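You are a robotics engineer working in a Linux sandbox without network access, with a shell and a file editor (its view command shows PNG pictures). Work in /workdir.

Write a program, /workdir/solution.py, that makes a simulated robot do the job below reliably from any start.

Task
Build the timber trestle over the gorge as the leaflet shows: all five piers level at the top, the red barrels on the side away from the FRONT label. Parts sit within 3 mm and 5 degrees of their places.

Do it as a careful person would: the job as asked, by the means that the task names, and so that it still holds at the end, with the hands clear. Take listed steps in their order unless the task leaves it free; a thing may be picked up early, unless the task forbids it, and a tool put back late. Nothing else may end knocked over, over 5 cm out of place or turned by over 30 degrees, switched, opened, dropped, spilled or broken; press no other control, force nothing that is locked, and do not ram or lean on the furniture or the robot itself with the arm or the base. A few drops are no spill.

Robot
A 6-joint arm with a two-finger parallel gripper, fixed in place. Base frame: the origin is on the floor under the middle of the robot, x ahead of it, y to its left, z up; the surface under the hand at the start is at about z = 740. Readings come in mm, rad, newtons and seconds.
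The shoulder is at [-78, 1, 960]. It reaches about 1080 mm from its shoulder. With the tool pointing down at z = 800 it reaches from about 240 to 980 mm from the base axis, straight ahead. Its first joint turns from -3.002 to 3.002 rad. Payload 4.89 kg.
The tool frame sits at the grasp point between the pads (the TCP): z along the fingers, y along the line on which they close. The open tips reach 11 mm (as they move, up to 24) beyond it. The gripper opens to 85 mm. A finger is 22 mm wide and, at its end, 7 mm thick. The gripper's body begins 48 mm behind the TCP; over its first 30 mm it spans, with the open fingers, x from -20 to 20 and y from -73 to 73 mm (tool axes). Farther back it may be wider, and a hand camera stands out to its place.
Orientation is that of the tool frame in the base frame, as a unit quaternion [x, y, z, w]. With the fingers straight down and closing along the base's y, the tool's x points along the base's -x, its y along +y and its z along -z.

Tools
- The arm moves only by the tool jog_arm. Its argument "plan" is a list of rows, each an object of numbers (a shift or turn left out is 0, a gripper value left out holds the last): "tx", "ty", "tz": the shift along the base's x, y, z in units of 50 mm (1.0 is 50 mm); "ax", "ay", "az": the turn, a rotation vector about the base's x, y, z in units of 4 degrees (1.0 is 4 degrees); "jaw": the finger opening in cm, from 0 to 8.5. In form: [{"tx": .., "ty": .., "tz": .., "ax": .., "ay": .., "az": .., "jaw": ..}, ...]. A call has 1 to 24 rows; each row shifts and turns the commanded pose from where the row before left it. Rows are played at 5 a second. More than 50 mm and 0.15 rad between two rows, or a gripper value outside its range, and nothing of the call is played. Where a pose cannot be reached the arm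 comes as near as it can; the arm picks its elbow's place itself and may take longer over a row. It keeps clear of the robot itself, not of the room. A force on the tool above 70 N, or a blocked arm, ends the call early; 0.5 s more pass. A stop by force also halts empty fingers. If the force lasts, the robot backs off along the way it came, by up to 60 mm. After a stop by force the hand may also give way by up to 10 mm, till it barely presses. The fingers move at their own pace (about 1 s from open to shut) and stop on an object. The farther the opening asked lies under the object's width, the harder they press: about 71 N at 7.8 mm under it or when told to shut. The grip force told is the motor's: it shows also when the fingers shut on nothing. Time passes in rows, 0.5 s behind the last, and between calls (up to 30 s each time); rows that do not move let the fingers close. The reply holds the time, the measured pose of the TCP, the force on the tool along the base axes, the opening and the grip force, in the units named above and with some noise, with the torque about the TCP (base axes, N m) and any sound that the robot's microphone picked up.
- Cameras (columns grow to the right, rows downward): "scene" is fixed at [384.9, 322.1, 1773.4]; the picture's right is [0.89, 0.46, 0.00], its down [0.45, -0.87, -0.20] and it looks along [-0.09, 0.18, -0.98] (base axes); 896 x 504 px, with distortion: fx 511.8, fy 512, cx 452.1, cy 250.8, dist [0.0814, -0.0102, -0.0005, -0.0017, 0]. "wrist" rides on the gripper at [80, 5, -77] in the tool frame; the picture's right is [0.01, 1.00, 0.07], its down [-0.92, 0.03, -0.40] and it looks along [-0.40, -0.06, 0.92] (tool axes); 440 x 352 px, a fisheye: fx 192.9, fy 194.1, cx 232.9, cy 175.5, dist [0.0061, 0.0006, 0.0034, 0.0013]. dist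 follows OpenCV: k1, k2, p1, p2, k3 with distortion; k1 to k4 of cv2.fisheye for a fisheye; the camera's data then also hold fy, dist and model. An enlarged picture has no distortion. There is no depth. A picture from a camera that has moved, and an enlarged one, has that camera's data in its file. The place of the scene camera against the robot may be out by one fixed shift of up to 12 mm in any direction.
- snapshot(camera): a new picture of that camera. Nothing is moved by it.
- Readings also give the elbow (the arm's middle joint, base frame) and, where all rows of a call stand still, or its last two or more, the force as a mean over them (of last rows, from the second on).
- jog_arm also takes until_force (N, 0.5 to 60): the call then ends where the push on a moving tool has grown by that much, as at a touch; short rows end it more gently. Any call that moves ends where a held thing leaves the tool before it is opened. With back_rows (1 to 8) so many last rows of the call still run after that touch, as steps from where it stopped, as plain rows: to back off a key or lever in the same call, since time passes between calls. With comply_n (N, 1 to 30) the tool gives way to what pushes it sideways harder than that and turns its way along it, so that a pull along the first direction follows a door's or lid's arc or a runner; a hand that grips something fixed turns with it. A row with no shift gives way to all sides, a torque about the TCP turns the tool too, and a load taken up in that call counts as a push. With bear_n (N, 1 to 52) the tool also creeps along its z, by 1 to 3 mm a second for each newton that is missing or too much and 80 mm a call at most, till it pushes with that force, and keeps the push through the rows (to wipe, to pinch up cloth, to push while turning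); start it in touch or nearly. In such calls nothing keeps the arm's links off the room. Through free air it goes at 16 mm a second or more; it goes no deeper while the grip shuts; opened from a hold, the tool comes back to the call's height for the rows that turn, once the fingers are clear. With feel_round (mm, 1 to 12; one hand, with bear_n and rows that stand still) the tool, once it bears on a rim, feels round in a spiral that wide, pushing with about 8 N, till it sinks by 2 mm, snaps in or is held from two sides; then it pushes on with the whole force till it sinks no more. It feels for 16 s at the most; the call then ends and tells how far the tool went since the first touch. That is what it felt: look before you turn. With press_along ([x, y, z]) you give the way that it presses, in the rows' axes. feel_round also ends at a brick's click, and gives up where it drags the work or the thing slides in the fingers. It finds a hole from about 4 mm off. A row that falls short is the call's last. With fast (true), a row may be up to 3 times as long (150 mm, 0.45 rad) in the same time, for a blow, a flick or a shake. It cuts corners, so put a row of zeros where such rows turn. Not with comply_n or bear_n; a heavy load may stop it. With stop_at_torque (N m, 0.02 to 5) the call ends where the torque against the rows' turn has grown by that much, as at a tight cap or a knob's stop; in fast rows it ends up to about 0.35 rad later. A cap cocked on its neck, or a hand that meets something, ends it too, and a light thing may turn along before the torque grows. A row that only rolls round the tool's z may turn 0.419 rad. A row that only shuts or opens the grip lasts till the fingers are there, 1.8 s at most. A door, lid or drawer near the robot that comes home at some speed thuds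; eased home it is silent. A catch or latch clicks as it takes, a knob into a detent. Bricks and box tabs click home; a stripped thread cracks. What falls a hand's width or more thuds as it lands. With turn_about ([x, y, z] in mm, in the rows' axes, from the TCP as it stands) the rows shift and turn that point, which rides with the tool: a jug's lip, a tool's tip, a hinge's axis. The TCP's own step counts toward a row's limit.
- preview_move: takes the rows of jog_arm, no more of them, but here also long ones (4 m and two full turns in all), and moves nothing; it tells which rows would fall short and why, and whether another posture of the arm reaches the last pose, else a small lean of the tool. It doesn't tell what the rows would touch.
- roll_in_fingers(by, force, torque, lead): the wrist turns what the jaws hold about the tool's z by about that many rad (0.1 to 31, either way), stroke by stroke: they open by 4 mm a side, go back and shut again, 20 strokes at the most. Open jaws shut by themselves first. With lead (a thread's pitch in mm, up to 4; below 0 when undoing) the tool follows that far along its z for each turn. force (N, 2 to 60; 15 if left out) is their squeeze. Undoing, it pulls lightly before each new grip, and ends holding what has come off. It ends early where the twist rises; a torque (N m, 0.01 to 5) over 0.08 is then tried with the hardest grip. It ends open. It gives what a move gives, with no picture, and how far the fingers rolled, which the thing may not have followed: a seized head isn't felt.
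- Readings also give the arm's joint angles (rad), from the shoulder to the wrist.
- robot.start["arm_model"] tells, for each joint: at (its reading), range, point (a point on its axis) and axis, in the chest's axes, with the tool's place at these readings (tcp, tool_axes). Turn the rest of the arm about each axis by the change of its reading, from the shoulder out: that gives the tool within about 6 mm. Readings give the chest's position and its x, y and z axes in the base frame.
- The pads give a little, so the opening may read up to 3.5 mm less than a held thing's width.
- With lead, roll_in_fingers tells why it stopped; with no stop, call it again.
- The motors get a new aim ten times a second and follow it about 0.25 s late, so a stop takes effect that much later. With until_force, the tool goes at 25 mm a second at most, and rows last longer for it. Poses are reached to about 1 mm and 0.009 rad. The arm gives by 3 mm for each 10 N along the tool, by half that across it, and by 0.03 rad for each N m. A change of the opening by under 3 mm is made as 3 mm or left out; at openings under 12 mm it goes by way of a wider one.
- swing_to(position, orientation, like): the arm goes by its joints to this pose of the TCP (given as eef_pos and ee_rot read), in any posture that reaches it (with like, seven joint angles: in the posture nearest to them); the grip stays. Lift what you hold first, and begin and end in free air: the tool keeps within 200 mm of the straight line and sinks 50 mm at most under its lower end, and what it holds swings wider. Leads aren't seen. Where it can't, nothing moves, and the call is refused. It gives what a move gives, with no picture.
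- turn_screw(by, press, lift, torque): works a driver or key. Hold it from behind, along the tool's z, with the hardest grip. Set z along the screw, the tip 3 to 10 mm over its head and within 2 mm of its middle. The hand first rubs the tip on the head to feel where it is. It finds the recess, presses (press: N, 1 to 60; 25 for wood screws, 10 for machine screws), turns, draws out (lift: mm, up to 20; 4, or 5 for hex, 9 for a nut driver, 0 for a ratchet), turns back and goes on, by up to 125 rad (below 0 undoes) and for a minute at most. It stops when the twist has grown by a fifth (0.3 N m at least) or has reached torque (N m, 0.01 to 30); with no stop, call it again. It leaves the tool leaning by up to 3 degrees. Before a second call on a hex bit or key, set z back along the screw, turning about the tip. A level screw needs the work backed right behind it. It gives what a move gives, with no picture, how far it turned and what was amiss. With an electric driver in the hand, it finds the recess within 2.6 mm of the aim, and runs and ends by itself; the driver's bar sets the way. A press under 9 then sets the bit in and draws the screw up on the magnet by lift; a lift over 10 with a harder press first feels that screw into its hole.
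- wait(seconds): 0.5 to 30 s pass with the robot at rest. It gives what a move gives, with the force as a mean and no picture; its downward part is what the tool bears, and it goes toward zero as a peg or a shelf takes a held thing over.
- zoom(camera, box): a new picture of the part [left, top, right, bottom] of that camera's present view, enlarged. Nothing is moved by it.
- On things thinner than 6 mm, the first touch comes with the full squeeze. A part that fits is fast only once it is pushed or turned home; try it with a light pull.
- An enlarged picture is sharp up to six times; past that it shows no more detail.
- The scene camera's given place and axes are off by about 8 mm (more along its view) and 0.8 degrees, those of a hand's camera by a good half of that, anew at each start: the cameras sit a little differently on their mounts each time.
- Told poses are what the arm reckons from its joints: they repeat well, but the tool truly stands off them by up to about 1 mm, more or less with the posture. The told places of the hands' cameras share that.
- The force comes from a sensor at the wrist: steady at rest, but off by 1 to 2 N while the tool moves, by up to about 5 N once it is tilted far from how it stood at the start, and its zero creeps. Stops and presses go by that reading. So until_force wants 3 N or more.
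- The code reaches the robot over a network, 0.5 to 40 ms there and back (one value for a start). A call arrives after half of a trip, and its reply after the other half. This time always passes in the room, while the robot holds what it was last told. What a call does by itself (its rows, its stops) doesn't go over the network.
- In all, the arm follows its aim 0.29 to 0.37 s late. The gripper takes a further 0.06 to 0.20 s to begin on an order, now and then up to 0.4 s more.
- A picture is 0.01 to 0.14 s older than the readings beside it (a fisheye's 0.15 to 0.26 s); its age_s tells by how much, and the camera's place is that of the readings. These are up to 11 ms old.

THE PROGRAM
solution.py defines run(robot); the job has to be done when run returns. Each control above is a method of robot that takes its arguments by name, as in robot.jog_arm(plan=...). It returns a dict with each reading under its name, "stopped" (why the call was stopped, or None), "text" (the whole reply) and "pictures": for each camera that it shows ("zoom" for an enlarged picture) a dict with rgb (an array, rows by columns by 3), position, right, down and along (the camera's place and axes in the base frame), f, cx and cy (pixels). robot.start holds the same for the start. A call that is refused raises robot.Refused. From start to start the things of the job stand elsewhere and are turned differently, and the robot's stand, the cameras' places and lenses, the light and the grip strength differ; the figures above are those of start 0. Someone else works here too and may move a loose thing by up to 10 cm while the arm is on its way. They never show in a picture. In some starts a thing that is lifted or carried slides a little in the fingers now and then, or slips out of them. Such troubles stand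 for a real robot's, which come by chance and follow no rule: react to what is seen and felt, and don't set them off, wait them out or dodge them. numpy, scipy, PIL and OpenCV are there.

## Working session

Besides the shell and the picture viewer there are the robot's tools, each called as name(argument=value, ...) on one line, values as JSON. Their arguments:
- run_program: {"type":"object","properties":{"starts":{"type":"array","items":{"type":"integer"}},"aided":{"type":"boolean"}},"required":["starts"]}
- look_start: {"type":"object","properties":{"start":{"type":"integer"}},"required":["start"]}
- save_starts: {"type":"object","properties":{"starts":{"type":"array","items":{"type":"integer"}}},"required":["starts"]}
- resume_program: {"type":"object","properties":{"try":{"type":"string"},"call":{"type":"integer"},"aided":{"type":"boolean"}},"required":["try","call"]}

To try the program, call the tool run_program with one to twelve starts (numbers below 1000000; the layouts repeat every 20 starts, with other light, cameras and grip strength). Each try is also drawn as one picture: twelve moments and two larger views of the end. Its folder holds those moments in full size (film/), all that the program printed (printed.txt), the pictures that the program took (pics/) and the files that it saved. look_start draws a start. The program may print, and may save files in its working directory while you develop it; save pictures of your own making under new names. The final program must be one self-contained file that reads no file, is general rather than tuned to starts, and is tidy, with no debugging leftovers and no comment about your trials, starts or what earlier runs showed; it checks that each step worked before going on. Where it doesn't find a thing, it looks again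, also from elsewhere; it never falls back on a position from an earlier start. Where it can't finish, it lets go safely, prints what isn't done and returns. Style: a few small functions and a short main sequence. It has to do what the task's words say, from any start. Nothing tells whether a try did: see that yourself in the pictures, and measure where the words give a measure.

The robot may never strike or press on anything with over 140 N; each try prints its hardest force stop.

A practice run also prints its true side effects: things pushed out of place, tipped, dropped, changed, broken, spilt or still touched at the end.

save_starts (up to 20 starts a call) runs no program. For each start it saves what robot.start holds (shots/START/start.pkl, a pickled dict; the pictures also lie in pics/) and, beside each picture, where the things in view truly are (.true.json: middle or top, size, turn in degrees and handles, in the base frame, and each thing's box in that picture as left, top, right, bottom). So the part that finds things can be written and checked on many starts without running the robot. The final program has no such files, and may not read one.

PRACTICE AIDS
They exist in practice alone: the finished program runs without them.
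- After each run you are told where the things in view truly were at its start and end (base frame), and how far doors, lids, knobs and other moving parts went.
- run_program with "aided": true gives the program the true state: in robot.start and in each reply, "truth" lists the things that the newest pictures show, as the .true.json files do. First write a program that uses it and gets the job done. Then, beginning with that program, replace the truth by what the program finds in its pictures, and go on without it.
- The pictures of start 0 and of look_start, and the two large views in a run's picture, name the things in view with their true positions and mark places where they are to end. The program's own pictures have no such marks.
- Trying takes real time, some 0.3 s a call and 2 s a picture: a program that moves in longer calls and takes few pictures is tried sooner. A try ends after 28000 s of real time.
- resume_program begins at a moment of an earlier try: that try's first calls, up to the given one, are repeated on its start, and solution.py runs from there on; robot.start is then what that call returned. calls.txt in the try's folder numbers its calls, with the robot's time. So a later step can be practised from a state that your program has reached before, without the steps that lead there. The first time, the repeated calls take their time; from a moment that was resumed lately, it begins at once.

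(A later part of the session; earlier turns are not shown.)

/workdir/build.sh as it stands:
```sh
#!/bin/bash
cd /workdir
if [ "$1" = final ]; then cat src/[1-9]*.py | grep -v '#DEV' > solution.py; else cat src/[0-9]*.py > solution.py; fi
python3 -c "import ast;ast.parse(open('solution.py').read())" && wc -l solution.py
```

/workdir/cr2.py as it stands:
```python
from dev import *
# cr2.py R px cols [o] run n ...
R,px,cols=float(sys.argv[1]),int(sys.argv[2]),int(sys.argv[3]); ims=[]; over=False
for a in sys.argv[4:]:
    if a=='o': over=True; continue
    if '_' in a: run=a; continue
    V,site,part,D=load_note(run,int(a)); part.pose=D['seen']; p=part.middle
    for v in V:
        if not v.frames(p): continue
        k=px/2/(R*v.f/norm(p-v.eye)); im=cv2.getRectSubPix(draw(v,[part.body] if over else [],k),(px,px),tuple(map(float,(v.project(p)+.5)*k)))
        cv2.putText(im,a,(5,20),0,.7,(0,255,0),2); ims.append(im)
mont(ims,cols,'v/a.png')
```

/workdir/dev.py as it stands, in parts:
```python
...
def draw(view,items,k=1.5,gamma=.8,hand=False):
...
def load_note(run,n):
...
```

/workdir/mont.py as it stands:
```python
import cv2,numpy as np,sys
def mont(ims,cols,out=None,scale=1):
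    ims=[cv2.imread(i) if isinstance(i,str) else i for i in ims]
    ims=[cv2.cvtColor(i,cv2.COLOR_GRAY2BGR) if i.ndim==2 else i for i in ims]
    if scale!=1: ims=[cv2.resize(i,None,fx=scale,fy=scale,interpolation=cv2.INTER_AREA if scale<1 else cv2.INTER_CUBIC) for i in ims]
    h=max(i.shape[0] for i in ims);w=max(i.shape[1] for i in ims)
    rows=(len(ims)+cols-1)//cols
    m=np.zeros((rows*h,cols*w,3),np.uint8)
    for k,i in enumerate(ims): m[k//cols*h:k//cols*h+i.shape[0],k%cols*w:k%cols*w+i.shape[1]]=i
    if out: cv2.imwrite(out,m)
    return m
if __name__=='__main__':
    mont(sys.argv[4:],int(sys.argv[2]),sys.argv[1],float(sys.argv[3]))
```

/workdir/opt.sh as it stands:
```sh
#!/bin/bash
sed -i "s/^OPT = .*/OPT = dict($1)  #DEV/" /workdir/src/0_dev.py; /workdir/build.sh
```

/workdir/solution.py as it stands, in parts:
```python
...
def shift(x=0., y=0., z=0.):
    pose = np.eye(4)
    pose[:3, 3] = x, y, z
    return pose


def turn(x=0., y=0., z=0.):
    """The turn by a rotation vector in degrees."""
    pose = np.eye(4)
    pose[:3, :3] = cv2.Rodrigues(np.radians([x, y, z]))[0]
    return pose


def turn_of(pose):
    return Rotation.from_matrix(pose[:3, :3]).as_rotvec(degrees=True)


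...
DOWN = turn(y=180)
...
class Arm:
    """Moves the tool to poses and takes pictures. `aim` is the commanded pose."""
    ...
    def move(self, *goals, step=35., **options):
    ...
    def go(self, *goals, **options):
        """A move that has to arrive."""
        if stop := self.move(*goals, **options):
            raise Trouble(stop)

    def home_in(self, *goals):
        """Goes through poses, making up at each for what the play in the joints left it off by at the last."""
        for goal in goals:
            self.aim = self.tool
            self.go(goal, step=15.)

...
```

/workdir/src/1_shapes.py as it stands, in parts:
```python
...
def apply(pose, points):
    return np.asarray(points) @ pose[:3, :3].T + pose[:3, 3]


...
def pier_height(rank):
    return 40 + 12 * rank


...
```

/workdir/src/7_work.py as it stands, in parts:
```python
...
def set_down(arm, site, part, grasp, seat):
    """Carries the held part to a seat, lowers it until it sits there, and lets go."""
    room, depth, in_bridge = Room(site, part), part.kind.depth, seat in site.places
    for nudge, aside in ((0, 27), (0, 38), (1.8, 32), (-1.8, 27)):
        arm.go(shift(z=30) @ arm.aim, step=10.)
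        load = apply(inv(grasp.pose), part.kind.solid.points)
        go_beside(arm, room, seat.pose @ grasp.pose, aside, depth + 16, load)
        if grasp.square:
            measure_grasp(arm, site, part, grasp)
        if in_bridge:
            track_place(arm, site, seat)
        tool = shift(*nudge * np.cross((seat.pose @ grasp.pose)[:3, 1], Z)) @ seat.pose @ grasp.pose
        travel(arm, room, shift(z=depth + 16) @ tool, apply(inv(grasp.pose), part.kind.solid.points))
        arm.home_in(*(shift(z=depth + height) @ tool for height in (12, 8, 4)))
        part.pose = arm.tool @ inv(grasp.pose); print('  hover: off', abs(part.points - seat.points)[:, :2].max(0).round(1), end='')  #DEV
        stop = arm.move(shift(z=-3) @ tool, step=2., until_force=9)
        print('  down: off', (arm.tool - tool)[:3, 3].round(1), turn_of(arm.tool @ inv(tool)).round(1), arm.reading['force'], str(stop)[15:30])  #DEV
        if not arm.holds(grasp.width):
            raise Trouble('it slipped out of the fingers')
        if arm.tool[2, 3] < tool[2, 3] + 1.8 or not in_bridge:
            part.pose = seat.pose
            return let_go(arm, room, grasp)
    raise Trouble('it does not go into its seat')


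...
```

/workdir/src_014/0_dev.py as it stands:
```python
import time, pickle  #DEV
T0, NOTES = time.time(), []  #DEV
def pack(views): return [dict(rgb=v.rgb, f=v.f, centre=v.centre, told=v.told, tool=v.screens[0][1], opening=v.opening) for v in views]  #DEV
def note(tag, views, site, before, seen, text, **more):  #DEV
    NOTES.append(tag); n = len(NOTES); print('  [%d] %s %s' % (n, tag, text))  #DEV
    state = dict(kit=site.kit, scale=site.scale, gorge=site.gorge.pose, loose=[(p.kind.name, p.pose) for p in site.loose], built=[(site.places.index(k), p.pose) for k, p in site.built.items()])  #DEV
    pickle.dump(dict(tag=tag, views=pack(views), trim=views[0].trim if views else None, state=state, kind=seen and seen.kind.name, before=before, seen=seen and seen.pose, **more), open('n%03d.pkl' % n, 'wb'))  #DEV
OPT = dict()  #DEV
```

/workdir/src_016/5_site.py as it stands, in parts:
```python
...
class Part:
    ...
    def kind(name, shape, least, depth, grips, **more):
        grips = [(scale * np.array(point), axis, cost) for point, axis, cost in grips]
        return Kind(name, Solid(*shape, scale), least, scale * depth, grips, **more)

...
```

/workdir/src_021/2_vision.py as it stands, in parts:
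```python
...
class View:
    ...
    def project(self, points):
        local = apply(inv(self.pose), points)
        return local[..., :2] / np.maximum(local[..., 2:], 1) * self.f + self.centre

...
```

resume_program(try="022_start45", call=648)

```text
start 45: the program ran to its end; ended at 1164 s after 378 calls; force stops 0; side effects: none; picture: runs/030_start45/film.png
truly, at the start (base frame, mm): shortest timber pier middle [668.0, 482.0, 777.0], turned 172.0 degrees; medium timber pier middle [87.0, 573.0, 791.0], turned -8.0 degrees; tallest timber pier middle [143.0, 558.0, 800.0], turned 172.0 degrees; tall timber pier middle [612.0, 496.0, 797.0], turned -8.0 degrees; short timber pier middle [28.0, 575.0, 783.0], turned 172.0 degrees; stone abutment middle [-16.0, 412.0, 779.0], turned -43.0 degrees; long stringer middle [596.0, 269.0, 752.0], turned -7.0 degrees; track deck middle [82.0, 471.0, 762.0], turned 172.0 degrees; red water barrel middle [36.0, 423.0, 765.0], turned -32.0 degrees; stone abutment middle [768.0, 374.0, 770.0], turned 178.0 degrees; long stringer middle [352.0, 379.0, 761.0], turned -7.0 degrees; track deck middle [627.0, 377.0, 762.0], turned 171.0 degrees; red water barrel middle [670.0, 322.0, 765.0], turned 117.0 degrees
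truly, at the end (base frame, mm): shortest timber pier middle [270.0, 540.0, 833.0], turned 172.0 degrees; medium timber pier middle [325.0, 539.0, 824.0], turned -8.0 degrees; tallest timber pier middle [377.0, 525.0, 810.0], turned 171.0 degrees; tall timber pier middle [432.0, 523.0, 818.0], turned -8.0 degrees; short timber pier middle [484.0, 509.0, 827.0], turned -8.0 degrees; stone abutment middle [538.0, 501.0, 842.0], turned -9.0 degrees; long stringer middle [375.0, 509.0, 856.0], turned -8.0 degrees; track deck middle [461.0, 513.0, 863.0], turned 171.0 degrees; red water barrel middle [329.0, 577.0, 862.0], turned -27.0 degrees; stone abutment middle [216.0, 548.0, 842.0], turned 172.0 degrees; long stringer middle [380.0, 540.0, 856.0], turned -8.0 degrees; track deck middle [293.0, 537.0, 863.0], turned 172.0 degrees; red water barrel middle [438.0, 562.0, 862.0], turned -36.0 degrees
                                                                                                                                                                                                                                                                                                                                                                                                                                                                                                                                                                                                                                                                                                                                                                                                                                                                                                                                                                                                                                                                                                                                                                                                                                                                                                                                                                                                                                                                                                                                              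                                                                                                                                                                                                                                                                                                                                                                                                                                                                                                                                                                                                                                                                                                                                                                                                                                                                                                                                                                          BUILT 13 ['barrel: practice drop @145', 'barrel: practice drop @222'] t 368
```

```bash
cd /workdir && egrep 'missing|plan|sides|inspect' runs/030_start45/printed.txt | sed 's/cost.*lean/L/; s/, to place.*//; s/inspect n. score/i/' | tr -s ' \n' ' '; echo; ./opt.sh ""
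```

```text
missing [] [('barrel', [91.0, -92.0, 7.0], 98, 0.68)] t90 0.71 +1.0/1 t90 0.67 -1.0/1 [3] sides -> 90 plan: width 13.8 L 10 -> 10 [4] i 0.65 moved [0.4 0. ] [6] i 0.82 moved [0.7 1.8] t93 0.81 +2.8/3 t87 0.74 -2.8/3 [7] sides -> 93 plan: width 13.8 L 63 -> 10 [8] i 0.82 moved [0.5 0.2] [10] i 0.87 moved [2.5 0. ] t0 0.74 +3.6/4 t180 0.60 -3.6/4 [11] sides -> 0 plan: width 13.8 L 0 -> 0 [12] i 0.83 moved [0.2 0. ] missing [] [('barrel', [27.0, -86.0, 9.0], 1, 0.77)] t0 0.77 +3.5/4 t180 0.62 -3.6/4 [15] sides -> 0 plan: width 13.8 L 10 -> 10 [16] i 0.82 moved [0.3 0. ] missing [] [('barrel', [-36.0, -153.0, 7.0], 90, 0.66)] t90 0.59 -2.0/2 t90 0.63 +2.1/3 [19] sides -> 90 plan: width 13.8 L 10 -> 60 [20] i 0.75 moved [0.6 2. ] [22] i 0.76 moved [1.4 0. ] t0 0.77 +3.6/4 t180 0.62 -3.6/4 [23] sides -> 0 plan: width 13.8 L 0 -> 0 [24] i 0.79 moved [0.1 0. ] [27] i 0.78 moved [0.4 0.2] missing [] [] 
1647 solution.py
```

run_program(starts=[46,48,49,50,51,53])

```text
start 46: the program ran to its end; ended at 1565 s after 1389 calls; force stops 0; side effects: none; picture: runs/031_start46/film.png
truly, at the start (base frame, mm): shortest timber pier middle [392.0, 883.0, 772.0], turned -165.0 degrees; medium timber pier middle [-185.0, 736.0, 787.0], turned 15.0 degrees; tallest timber pier middle [-127.0, 744.0, 796.0], turned -165.0 degrees; tall timber pier middle [334.0, 873.0, 792.0], turned 15.0 degrees; short timber pier middle [-240.0, 714.0, 778.0], turned -165.0 degrees; stone abutment middle [-282.0, 674.0, 765.0], turned 8.0 degrees; long stringer middle [164.0, 624.0, 756.0], turned -162.0 degrees; track deck middle [-161.0, 632.0, 757.0], turned -159.0 degrees; red water barrel middle [-148.0, 584.0, 760.0], turned 106.0 degrees; stone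 abutment middle [417.0, 780.0, 774.0], turned 118.0 degrees; long stringer middle [185.0, 692.0, 756.0], turned -172.0 degrees; track deck middle [541.0, 755.0, 753.0], turned -62.0 degrees; red water barrel middle [467.0, 724.0, 760.0], turned 18.0 degrees; trestle kit board middle [119.0, 749.0, 750.0], turned 15.0 degrees; plaster gorge middle [104.0, 806.0, 786.0], turned 15.0 degrees
truly, at the end (base frame, mm): shortest timber pier middle [-2.0, 778.0, 829.0], turned -165.0 degrees; medium timber pier middle [50.0, 799.0, 820.0], turned 15.0 degrees; tallest timber pier middle [104.0, 806.0, 805.0], turned -165.0 degrees; tall timber pier middle [155.0, 826.0, 814.0], turned 15.0 degrees; short timber pier middle [210.0, 834.0, 823.0], turned -165.0 degrees; stone abutment middle [262.0, 849.0, 839.0], turned 15.0 degrees; long stringer middle [108.0, 791.0, 852.0], turned -165.0 degrees; track deck middle [22.0, 785.0, 860.0], turned -165.0 degrees; red water barrel middle [40.0, 837.0, 858.0], turned 138.0 degrees; stone abutment middle [-55.0, 764.0, 839.0], turned -165.0 degrees; long stringer middle [99.0, 821.0, 852.0], turned -165.0 degrees; track deck middle [186.0, 828.0, 860.0], turned -165.0 degrees; red water barrel middle [145.0, 865.0, 858.0], turned 20.0 degrees
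                                                                                                                                                                                                                                                                                                                                                                                                                                                                                                                                                                                                                                                                                                                                                                                                                                                                                                                                                                                                                                                                                                                                                                                                                                                                                                                                                                                                                                                                                                                                                                                                                                                                                                                                                                                                                                                                                                                                                                                                                                                                                                                                                              BUILT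 13 ['abutment: it is not where it was @91', 'stringer: stopped in row 5: the held thing left the too @353', 'stringer: it does not go into its seat @503', 'stringer: stopped in row 5: the held thing left the too @568', 'deck: stopped in row 20: the held thing left the to @845', 'deck: it does not go into its seat @1038', 'deck: it could not be measured @1092', 'barrel: it does not go into its seat @1228'] t 1702

start 48: the program ran to its end; ended at 1093 s after 934 calls; force stops 0; side effects: none; picture: runs/031_start48/film.png
truly, at the start (base frame, mm): shortest timber pier middle [591.0, 608.0, 773.0], turned 173.0 degrees; medium timber pier middle [10.0, 683.0, 787.0], turned -7.0 degrees; tallest timber pier middle [67.0, 670.0, 796.0], turned 173.0 degrees; tall timber pier middle [535.0, 621.0, 793.0], turned -7.0 degrees; short timber pier middle [-48.0, 683.0, 779.0], turned 173.0 degrees; stone abutment middle [57.0, 507.0, 775.0], turned -44.0 degrees; long stringer middle [270.0, 553.0, 757.0], turned 168.0 degrees; track deck middle [-94.0, 760.0, 750.0], turned 85.0 degrees; red water barrel middle [-28.0, 541.0, 761.0], turned 63.0 degrees; stone abutment middle [655.0, 449.0, 775.0], turned -52.0 degrees; long stringer middle [295.0, 485.0, 757.0], turned -18.0 degrees; track deck middle [677.0, 599.0, 758.0], turned -121.0 degrees; red water barrel middle [587.0, 488.0, 761.0], turned -177.0 degrees; plaster gorge middle [301.0, 642.0, 786.0], turned -7.0 degrees; trestle leaflet middle [222.0, 899.0, 875.0], turned -15.0 degrees; trestle kit board middle [294.0, 585.0, 751.0], turned -7.0 degrees
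truly, at the end (base frame, mm): shortest timber pier middle [194.0, 655.0, 828.0], turned 173.0 degrees; medium timber pier middle [248.0, 656.0, 820.0], turned -7.0 degrees; tallest timber pier middle [301.0, 642.0, 805.0], turned 173.0 degrees; tall timber pier middle [355.0, 642.0, 814.0], turned -7.0 degrees; short timber pier middle [407.0, 630.0, 823.0], turned 173.0 degrees; stone abutment middle [140.0, 661.0, 838.0], turned 173.0 degrees; long stringer middle [299.0, 627.0, 851.0], turned -7.0 degrees; track deck middle [383.0, 633.0, 859.0], turned -7.0 degrees; red water barrel middle [253.0, 694.0, 858.0], turned 66.0 degrees; stone abutment middle [461.0, 623.0, 838.0], turned -7.0 degrees; long stringer middle [302.0, 658.0, 851.0], turned 173.0 degrees; track deck middle [217.0, 653.0, 859.0], turned 173.0 degrees; red water barrel middle [360.0, 681.0, 858.0], turned 26.0 degrees
                                                                                                                                                                                                                                                                                                                                                                                                                                                                                                                                                                                                                                                                                                                                                                                                                                                                                                                                                                                                                                                                                                                                                                                                                                                                                                                                                                                                                                                                                                                                               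                                                                                                                                                                                                                                                                                                                                                                                                                                                                                                                                                                                                                                                                                                                                                              BUILT 13 ['deck: stopped in row 21: the held thing left the to @365', 'deck: it is not where it was @462', 'deck: stopped in row 18: the held thing left the to @528', 'deck: stopped in row 5: the held thing left the too @593', 'barrel: it does not go into its seat @762'] t 1229

start 49: the program ran to its end; ended at 472 s after 548 calls; force stops 0; side effects: none; picture: runs/031_start49/film.png
truly, at the start (base frame, mm): shortest timber pier middle [471.0, 613.0, 769.0], turned -175.0 degrees; medium timber pier middle [-95.0, 570.0, 782.0], turned 5.0 degrees; tallest timber pier middle [-39.0, 568.0, 791.0], turned -175.0 degrees; tall timber pier middle [414.0, 614.0, 788.0], turned 5.0 degrees; short timber pier middle [-150.0, 558.0, 774.0], turned -175.0 degrees; stone abutment middle [-137.0, 339.0, 767.0], turned -178.0 degrees; long stringer middle [195.0, 484.0, 754.0], turned 3.0 degrees; track deck middle [-81.0, 465.0, 754.0], turned -169.0 degrees; red water barrel middle [-128.0, 405.0, 757.0], turned 129.0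 degrees; stone abutment middle [506.0, 397.0, 767.0], turned 135.0 degrees; long stringer middle [162.0, 392.0, 754.0], turned 4.0 degrees; track deck middle [479.0, 520.0, 754.0], turned -179.0 degrees; red water barrel middle [502.0, 467.0, 757.0], turned 1.0 degrees; trestle kit board middle [193.0, 533.0, 747.0], turned 5.0 degrees; plaster gorge middle [188.0, 588.0, 782.0], turned 5.0 degrees
truly, at the end (base frame, mm): shortest timber pier middle [471.0, 613.0, 769.0], turned -175.0 degrees; medium timber pier middle [-95.0, 570.0, 782.0], turned 5.0 degrees; tallest timber pier middle [188.0, 588.0, 800.0], turned -175.0 degrees; tall timber pier middle [414.0, 614.0, 788.0], turned 5.0 degrees; short timber pier middle [-150.0, 558.0, 774.0], turned -175.0 degrees; stone abutment middle [-137.0, 339.0, 767.0], turned -178.0 degrees; long stringer middle [195.0, 484.0, 754.0], turned 3.0 degrees; track deck middle [-81.0, 465.0, 754.0], turned -169.0 degrees; red water barrel middle [-128.0, 405.0, 757.0], turned 129.0 degrees; stone abutment middle [32.0, 575.0, 832.0], turned -175.0 degrees; long stringer middle [162.0, 392.0, 754.0], turned 4.0 degrees; track deck middle [479.0, 520.0, 754.0], turned -179.0 degrees; red water barrel middle [502.0, 467.0, 757.0], turned 1.0 degrees
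                                                                                                                                                                                                                                                                                                                                                                                                                                                                                                                                                                                                                                                                                                                                                                                                                                                                                                                                                                                                                                                                                                                                                                                                                                                                                                                                                                                                                                                                                                                                                                                                                                                                                                                                                                                                                                                                                                                                                                                                                                                                                       BUILT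 2 ['abutment: the arm fell short @116', 'abutment: the arm fell short @152', 'abutment: the arm fell short @187', 'abutment: the arm fell short @223', 'abutment: the arm fell short @259', 'abutment: the arm fell short @294', 'abutment: the arm fell short @330', 'stock: the arm fell short @335', 'abutment: the arm fell short @371', 'abutment: the arm fell short @406', 'abutment: the arm fell short @442', 'abutment: the arm fell short @478', 'abutment: the arm fell short @513'] t 556

start 50: the program ran to its end; ended at 949 s after 790 calls; force stops 0; side effects: none; picture: runs/031_start50/film.png
truly, at the start (base frame, mm): shortest timber pier middle [458.0, 789.0, 773.0], turned -174.0 degrees; medium timber pier middle [-136.0, 732.0, 787.0], turned 6.0 degrees; tallest timber pier middle [-77.0, 732.0, 796.0], turned -174.0 degrees; tall timber pier middle [399.0, 789.0, 793.0], turned 6.0 degrees; short timber pier middle [-194.0, 719.0, 779.0], turned -174.0 degrees; stone abutment middle [-45.0, 601.0, 775.0], turned -76.0 degrees; long stringer middle [163.0, 655.0, 757.0], turned 6.0 degrees; track deck middle [-187.0, 567.0, 758.0], turned 96.0 degrees; red water barrel middle [-130.0, 563.0, 760.0], turned -152.0 degrees; stone abutment middle [564.0, 638.0, 775.0], turned -88.0 degrees; long stringer middle [203.0, 601.0, 757.0], turned -6.0 degrees; track deck middle [477.0, 688.0, 758.0], turned -156.0 degrees; red water barrel middle [475.0, 606.0, 760.0], turned -51.0 degrees; trestle kit board middle [168.0, 699.0, 751.0], turned 6.0 degrees; plaster gorge middle [161.0, 757.0, 787.0], turned 6.0 degrees
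truly, at the end (base frame, mm): shortest timber pier middle [52.0, 746.0, 830.0], turned -174.0 degrees; medium timber pier middle [106.0, 759.0, 821.0], turned 6.0 degrees; tallest timber pier middle [161.0, 758.0, 806.0], turned -174.0 degrees; tall timber pier middle [215.0, 770.0, 815.0], turned 6.0 degrees; short timber pier middle [271.0, 770.0, 824.0], turned -174.0 degrees; stone abutment middle [-2.0, 740.0, 839.0], turned -174.0 degrees; long stringer middle [163.0, 742.0, 853.0], turned 6.0 degrees; track deck middle [246.0, 767.0, 860.0], turned 6.0 degrees; red water barrel middle [102.0, 797.0, 859.0], turned -154.0 degrees; stone abutment middle [325.0, 775.0, 839.0], turned 6.0 degrees; long stringer middle [160.0, 774.0, 853.0], turned -174.0 degrees; track deck middle [76.0, 749.0, 860.0], turned -174.0 degrees; red water barrel middle [211.0, 810.0, 859.0], turned -49.0 degrees
                                                                                                                                                                                                                                                                                                                                                                                                                                                                                                                                                                                                                                                                                                                                                                                                                                                                                                                                                                                                                                                                                                                                                                                                                                                                                                                                                                                                                                                                                                                                              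                                                                                                                                                                                                                                                                                                                                                                                                                                                                                                                                                                                                                                                                                                                                                                                                                                                            BUILT 13 ['stringer: stopped in row 6: the held thing left the too @284', 'stringer: stopped in row 13: the held thing left the to @410', 'stringer: it is not where it was @468'] t 1017

start 51: the program ran to its end; ended at 865 s after 680 calls; force stops 0; side effects: none; picture: runs/031_start51/film.png
truly, at the start (base frame, mm): shortest timber pier middle [510.0, 660.0, 778.0], turned 179.0 degrees; medium timber pier middle [-84.0, 675.0, 793.0], turned -1.0 degrees; tallest timber pier middle [-25.0, 667.0, 802.0], turned 179.0 degrees; tall timber pier middle [451.0, 667.0, 799.0], turned -1.0 degrees; short timber pier middle [-142.0, 669.0, 784.0], turned 179.0 degrees; stone abutment middle [-26.0, 549.0, 780.0], turned 92.0 degrees; long stringer middle [211.0, 545.0, 763.0], turned 179.0 degrees; track deck middle [-156.0, 562.0, 763.0], turned -170.0 degrees; red water barrel middle [-109.0, 514.0, 766.0], turned 3.0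 degrees; stone abutment middle [564.0, 680.0, 780.0], turned -8.0 degrees; long stringer middle [212.0, 512.0, 763.0], turned 179.0 degrees; track deck middle [503.0, 542.0, 763.0], turned -174.0 degrees; red water barrel middle [536.0, 487.0, 766.0], turned -118.0 degrees; trestle kit board middle [212.0, 606.0, 756.0], turned -1.0 degrees; plaster gorge middle [213.0, 664.0, 792.0], turned -1.0 degrees
truly, at the end (base frame, mm): shortest timber pier middle [104.0, 666.0, 835.0], turned 179.0 degrees; medium timber pier middle [158.0, 672.0, 826.0], turned -1.0 degrees; tallest timber pier middle [213.0, 664.0, 811.0], turned 179.0 degrees; tall timber pier middle [268.0, 670.0, 820.0], turned -1.0 degrees; short timber pier middle [322.0, 663.0, 829.0], turned 179.0 degrees; stone abutment middle [377.0, 662.0, 845.0], turned -1.0 degrees; long stringer middle [213.0, 649.0, 858.0], turned -1.0 degrees; track deck middle [298.0, 663.0, 866.0], turned 179.0 degrees; red water barrel middle [159.0, 711.0, 864.0], turned 4.0 degrees; stone abutment middle [50.0, 667.0, 845.0], turned 179.0 degrees; long stringer middle [214.0, 680.0, 858.0], turned -1.0 degrees; track deck middle [129.0, 666.0, 866.0], turned 179.0 degrees; red water barrel middle [268.0, 710.0, 864.0], turned -119.0 degrees
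                                                                                                                                                                                                                                                                                                                                                                                                                                                                                                                                                                                                                                                                                                                                                                                                                                                                                                                                                                                                                                                                                                                                                                                                                                                                                                                                                                                                                                                                                                                                                                                                                                                                                                                                                                                                                                                                                                                                                                                                                                                                                                                                                                                                                                                                                                                                                                                                                                                                                                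                                   BUILT 13 ['stringer: the fingers did not shut on it @277'] t 975

start 53: the program ran to its end; ended at 642 s after 536 calls; force stops 0; side effects: none; picture: runs/031_start53/film.png
truly, at the start (base frame, mm): shortest timber pier middle [470.0, 757.0, 775.0], turned -168.0 degrees; medium timber pier middle [-93.0, 644.0, 789.0], turned 12.0 degrees; tallest timber pier middle [-36.0, 649.0, 798.0], turned -168.0 degrees; tall timber pier middle [413.0, 751.0, 794.0], turned 12.0 degrees; short timber pier middle [-146.0, 626.0, 781.0], turned -168.0 degrees; stone abutment middle [-179.0, 705.0, 777.0], turned -87.0 degrees; long stringer middle [190.0, 599.0, 760.0], turned -160.0 degrees; track deck middle [-77.0, 549.0, 760.0], turned -169.0 degrees; red water barrel middle [-100.0, 468.0, 763.0], turned -78.0 degrees; stone abutment middle [223.0, 515.0, 777.0], turned -12.0 degrees; long stringer middle [202.0, 549.0, 760.0], turned -164.0 degrees; track deck middle [592.0, 646.0, 760.0], turned 170.0 degrees; red water barrel middle [517.0, 600.0, 763.0], turned -169.0 degrees; trestle kit board middle [201.0, 642.0, 754.0], turned 12.0 degrees; plaster gorge middle [189.0, 698.0, 788.0], turned 12.0 degrees
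truly, at the end (base frame, mm): shortest timber pier middle [86.0, 676.0, 829.0], turned -168.0 degrees; medium timber pier middle [136.0, 693.0, 821.0], turned 12.0 degrees; tallest timber pier middle [189.0, 698.0, 807.0], turned -168.0 degrees; tall timber pier middle [239.0, 715.0, 815.0], turned 12.0 degrees; short timber pier middle [292.0, 720.0, 824.0], turned -168.0 degrees; stone abutment middle [344.0, 731.0, 839.0], turned 11.0 degrees; long stringer middle [192.0, 683.0, 852.0], turned -168.0 degrees; track deck middle [109.0, 681.0, 859.0], turned -168.0 degrees; red water barrel middle [128.0, 730.0, 858.0], turned -77.0 degrees; stone abutment middle [35.0, 665.0, 839.0], turned -168.0 degrees; long stringer middle [186.0, 713.0, 852.0], turned -168.0 degrees; track deck middle [269.0, 715.0, 859.0], turned 12.0 degrees; red water barrel middle [231.0, 752.0, 858.0], turned -169.0 degrees
                                                                                                                                                                                                                                                                                                                                                                                                                                                                                                                                                                                                                                                                                                                                                                                                                                                                                                                                                                                                                                                                                                                                                                                                                                                                                                                                                                                                                                                                                                                                      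                                                                                                                                                                                                                                                                                                                                                                                                                                                                                                                                                                                                                                                                                                                                                                                                                                                                                                                                                                                                                                            BUILT 13 [] t 814
```

```bash
cd /workdir && awk '/Next: the abutment/{c++} c>=2' runs/031_start49/printed.txt | head -8 | tr -s ' ' | cut -c1-120; for r in 46 48; do grep -B18 'does not go' runs/031_start$r/printed.txt | egrep 'held|down|Trouble' | sed 's/hover: off//; s/: the force on//; s/score//; s/held n[0-9]* [0-9]*s//; s/down: off \(\[[^]]*\]\) \[[^]]*\]/\1/' | tr -s ' ' | cut -c1-90; done
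```

```text
Next: the abutment
 call 114 t 285
 plan: width 53.8 cost 0.0 at [ 0. -0. 9.] lean 11 -> 0, to place [0. 0.]
Trouble: the arm fell short
 [12] survey 
 gorge in survey 0.66 [0.4 0.1]
missing [] []
Next: the abutment
 [46] 0.70 slid [ 0.1 0.3 -1.2] [-0.4 0.4 0.1]
 [0.3 0.6] [-0.1 0.1 2.5] [-0.2, -0.6, 0.8] 13: the force o
 [48] 0.72 slid [ 1.1 0.1 -0.6] [-0.3 -0.1 -0.1]
 [0.5 1.3] [-0.6 0.1 2.9] [-0.3, -0.5, 0.2] 13: the force o
 [50] 0.70 slid [0.3 0. 0.4] [-0.3 -0.1 0. ]
 [1.7 1.9] [-1. -0.2 2.8] [-0.8, -0.9, 0.5] 13: the force o
 [52] 0.71 slid [-1.8 0.1 -0.5] [-0.2 0.1 -0.1]
 [1.4 0.6] [0.9 0.7 3.2] [0.1, -0.1, 0.5] 13: the force o
 [54] 0.69 slid [-0. -0.1 -0.6] [-0.1 -0.3 0.1]
 [0.9 1.1] [-0.3 0. 1.6] [-0.3, -0.4, 0.1] 13: the force o
Trouble: it does not go into its seat
 [92] 0.61 slid [ 0.2 0.4 -0. ] [-0.2 0.2 0.1]
 [0.5 0.3] [-0.2 0.8 7.5] [-0.7, -0.5, 1.8] 6
 [94] 0.58 slid [-0.4 0. 0.3] [-0.2 -0.1 -0. ]
 [0.3 0.6] [0.2 0.3 7.6] [-0.9, 0.1, 2.1] 7
 [96] 0.58 slid [ 0.3 0.4 -0.5] [-0.1 0. -0.1]
 [1.7 1.9] [0.7 0. 7.6] [0.1, -0.6, 1.6] 6
 [98] 0.59 slid [ 0.1 -0.3 -0.1] [ 0. -0.2 -0.1]
 [1.8 0.3] [0.6 0.7 7.7] [0.5, -0.5, 1.5] 6
 [100] 0.56 slid [-0.1 -0. -0. ] [-0. 0. 0.1]
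 [0.5 0.8] [-0.3 0.7 0.2] [-0.3, 0.0, 6.1] 
Trouble: it does not go into its seat
 [113] 0.50 slid [-0. 0.2 -0.4] [ 0.1 0.1 -0. ]
 [0.3 1. ] [-0.3 0.8 8.2] [-0.4, -0.8, 1.1] 6
 [115] 0.50 slid [ 0.6 0. -0.3] [ 0.1 -0.2 -0. ]
 [0.2 0.5] [-0.1 0.5 8.4] [-0.1, -0.5, 0.8] 6
 [117] 0.52 slid [ 0.2 -0.4 -0.6] [ 0.1 0. -0. ]
 [0.8 1. ] [ 0.1 -0.1 8.9] [0.0, -0.4, 1.4] 6
 [119] 0.49 slid [0.2 0.1 0.1] [ 0.1 0. -0. ]
 [0.1 1.4] [-0.3 0.4 8.8] [-0.4, -1.0, 1.6] 6
 [121] 0.52 slid [-0.4 0.2 -0.3] [ 0. -0. -0.]
 [0.3 0.1] [0.3 0.2 0.9] [-0.5, -0.5, 0.1] 8
Trouble: it does not go into its seat
 [130] 0.50 slid [ 1.8 0. -1.7] [ 0.1 -0.1 -0. ]
 [0.4 0.2] [-0.3 0.7 9.2] [-0.3, 0.3, 1.4] 6
 [132] 0.52 slid [-0.8 -0. 0.5] [ 0.1 -0. -0. ]
 [0.6 0.8] [0.6 0.9 8.5] [-0.2, -0.4, 1.6] 6
 [134] 0.51 slid [-0.1 -0. 0.5] [ 0. -0. -0.]
 [0.1 1.2] [0.9 0.6 8.3] [-0.1, -0.5, 1.2] 6
 [136] 0.51 slid [ 0.4 0. -0.5] [ 0.1 0.5 -0. ]
 [0.3 1.2] [-0.5 0.6 1.8] [-0.4, -0.6, 9.2] 
 BUILT 13 ['abutment: it is not where it was @91', 'stringer: stopped in row 5: the held t
 [75] 0.31 slid [ 2.4 -0.4 -6.9] [-0.1 -0.5 0. ]
 [0.5 0.7] [0.4 0.7 2.9] [0.0, 0.0, 1.5] 8
 [77] 0.32 slid [ 0.5 0.4 -5.2] [ 0. 17.9 -0. ]
 [0.2 0.5] [ 0.3 0.5 10.1] [0.7, -1.0, 1.2] 5
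 [79] 0.36 slid [-1.3 0.3 -1.4] [-0. -6. 0.]
 [0.3 1.3] [ 0.1 -0.4 11.2] [0.2, -0.5, 1.8] 4
 [81] 0.32 slid [ 0.1 -0. 0.3] [-0. 0.2 0. ]
 [0.6 1.4] [ 0. 0.4 10.8] [0.5, -0.2, 1.8] 5
 [83] 0.30 slid [-0.1 0.1 -0.1] [-0. 0.1 0. ]
 [0.3 0.2] [-0.2 -0.2 11.5] [0.1, -0.3, 0.6] 4
Trouble: it does not go into its seat
 [92] 0.54 slid [-2.6 -0.3 1.7] [-0.1 -2.9 -0. ]
 [0.3 0.9] [0.4 1.5 4. ] [0.0, 0.6, 1.1] 8
 [94] 0.56 slid [ 0.3 -0.2 -0.2] [-0.1 0. 0. ]
 [0.3 0.1] [0.5 0.4 5.2] [0.1, 1.0, 1.6] 8
 [96] 0.57 slid [0.1 0.2 0.2] [-0. 0. 0.]
 [0.6 2.4] [ 0.4 0.4 -1.7] [-0.4, 0.8, 2.8] 
 BUILT 13 ['deck: stopped in row 21: the held thing left the to @365', 'deck: it is not wh
```

```bash
cd /workdir && export OMP_NUM_THREADS=1 OPENBLAS_NUM_THREADS=1; python3 cr2.py 22 280 5 o 031_start48 75 77 92 031_start46 113 130; mv v/a.png v/b.png; cat > t30.py <<'E'
from dev import *
ims=[]
for run,n,k in (('031_start48',76,11),('031_start48',93,11),('031_start46',114,11),('031_start46',116,11),('031_start46',131,11)):
    V,site,part,D=load_note(run,n); v=V[0]; p=apply(D['seen'],site.scale*np.array((0,47,pier_height(2)+5)))
    k=140/(22*v.f/norm(p-v.eye)); im=cv2.getRectSubPix(draw(v,[(part.kind.solid,D['seen'])],k),(280,280),tuple(map(float,(v.project(p)+.5)*k))); cv2.putText(im,str(n),(5,20),0,.7,(0,255,0),2); ims.append(im)
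cv2.imwrite('v/a.png',np.vstack([cv2.imread('v/b.png')[:280,:1400],np.hstack(ims)]))
E
python3 t30.py; egrep '\[(76|78|93|95|97)\]' runs/031_start48/printed.txt; egrep '\[(114|116|118|131|133|137)\]' runs/031_start46/printed.txt
```

```text
  [76] gorge n1 score 0.70 off [ 1.1 -0.5  0. ] -0.08
  [78] gorge n1 score 0.66 off [ 1.4 -1.  -0. ] -0.10
  [93] gorge n1 score 0.70 off [ 0.9 -0.6 -0. ] -0.06
  [95] gorge n1 score 0.60 off [ 1.3 -0.9 -0. ] -0.09
  [97] gorge n1 score 0.62 off [ 1.3 -0.7  0. ] -0.08
  [114] gorge n1 score 0.64 off [-0.5  0.   0. ] 0.02
  [116] gorge n1 score 0.64 off [-0.6 -0.3  0. ] 0.01
  [118] gorge n1 score 0.64 off [-0.4  0.2  0. ] 0.02
  [131] gorge n1 score 0.58 off [0.1 0.7 0.1] -0.03
  [133] gorge n1 score 0.48 off [0.2 1.  0.1] -0.03
  [137] gorge n1 score 0.58 off [0.6 0.8 0.1] -0.07
```

View /workdir/v/a.png

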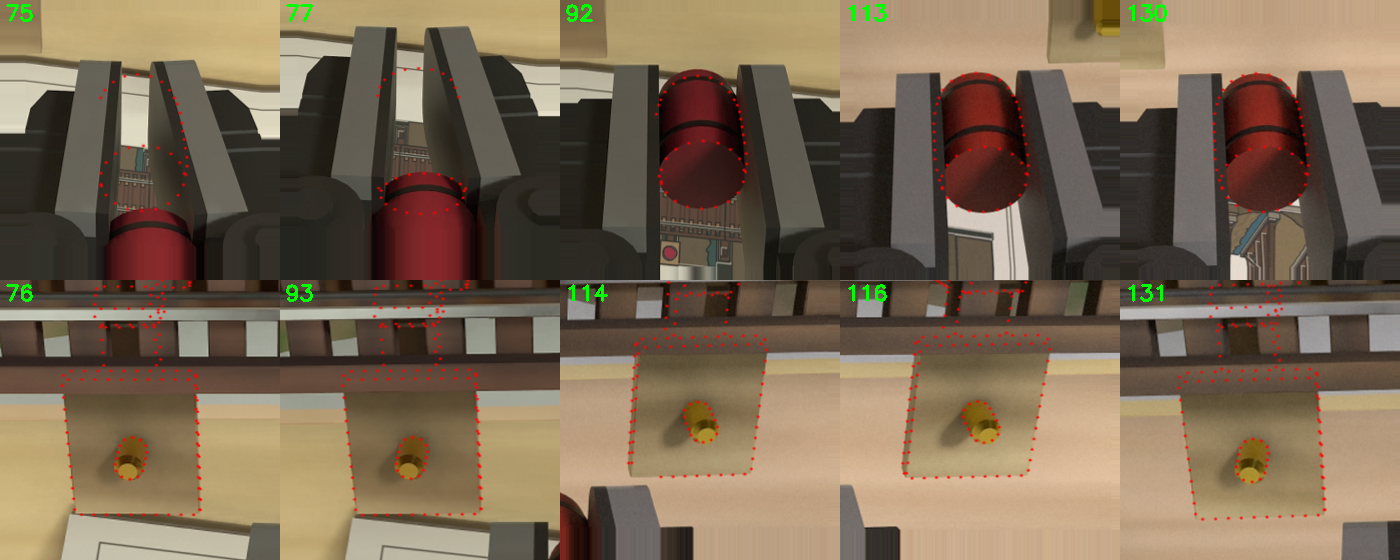

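```bash
cd /workdir && ./build.sh && cat >> solution.py <<'E'

def run(robot):
    arm = Arm(robot); R = {}
    for x, y, yaw in ((40, 837, 105), (145, 865, 105), (253, 694, 83), (440, 560, 82), (130, 630, 95), (320, 600, 170)):
        tool = shift(x, y, 905) @ turn(z=yaw) @ DOWN
        err = lambda: (arm.tool - tool)[:2, 3].round(1)
        for mode in 'AB':
          for aside in (27, -38):
            arm.go(shift(z=50) @ tool); arm.go(shift(z=23) @ tool @ shift(y=aside)); arm.go(shift(z=23) @ tool); e = [err()]
            for h in (12, 8, 4) if mode == 'A' else (12, 9, 6, 4, 3, 2):
                arm.home_in(shift(z=7 + h) @ tool); e.append(err())
            arm.move(shift(z=6) @ tool, step=2., until_force=9); e.append(err())
            R.setdefault(mode, []).append(e)
            if aside == 27 and x < 300: print(mode, *('%.1f,%.1f' % tuple(v) for v in e), turn_of(arm.tool @ inv(tool)).round(1))
    for m in R: print(m, 'rms', np.sqrt(np.mean(np.square(R[m]), 0)).T.round(2).tolist(), 'mean', np.mean(R[m], 0).T.round(2).tolist())
E
```

```text
1647 solution.py
```

resume_program(try="031_start46", call=0)

```text
refused: call: 1 to 1389 in that try
```

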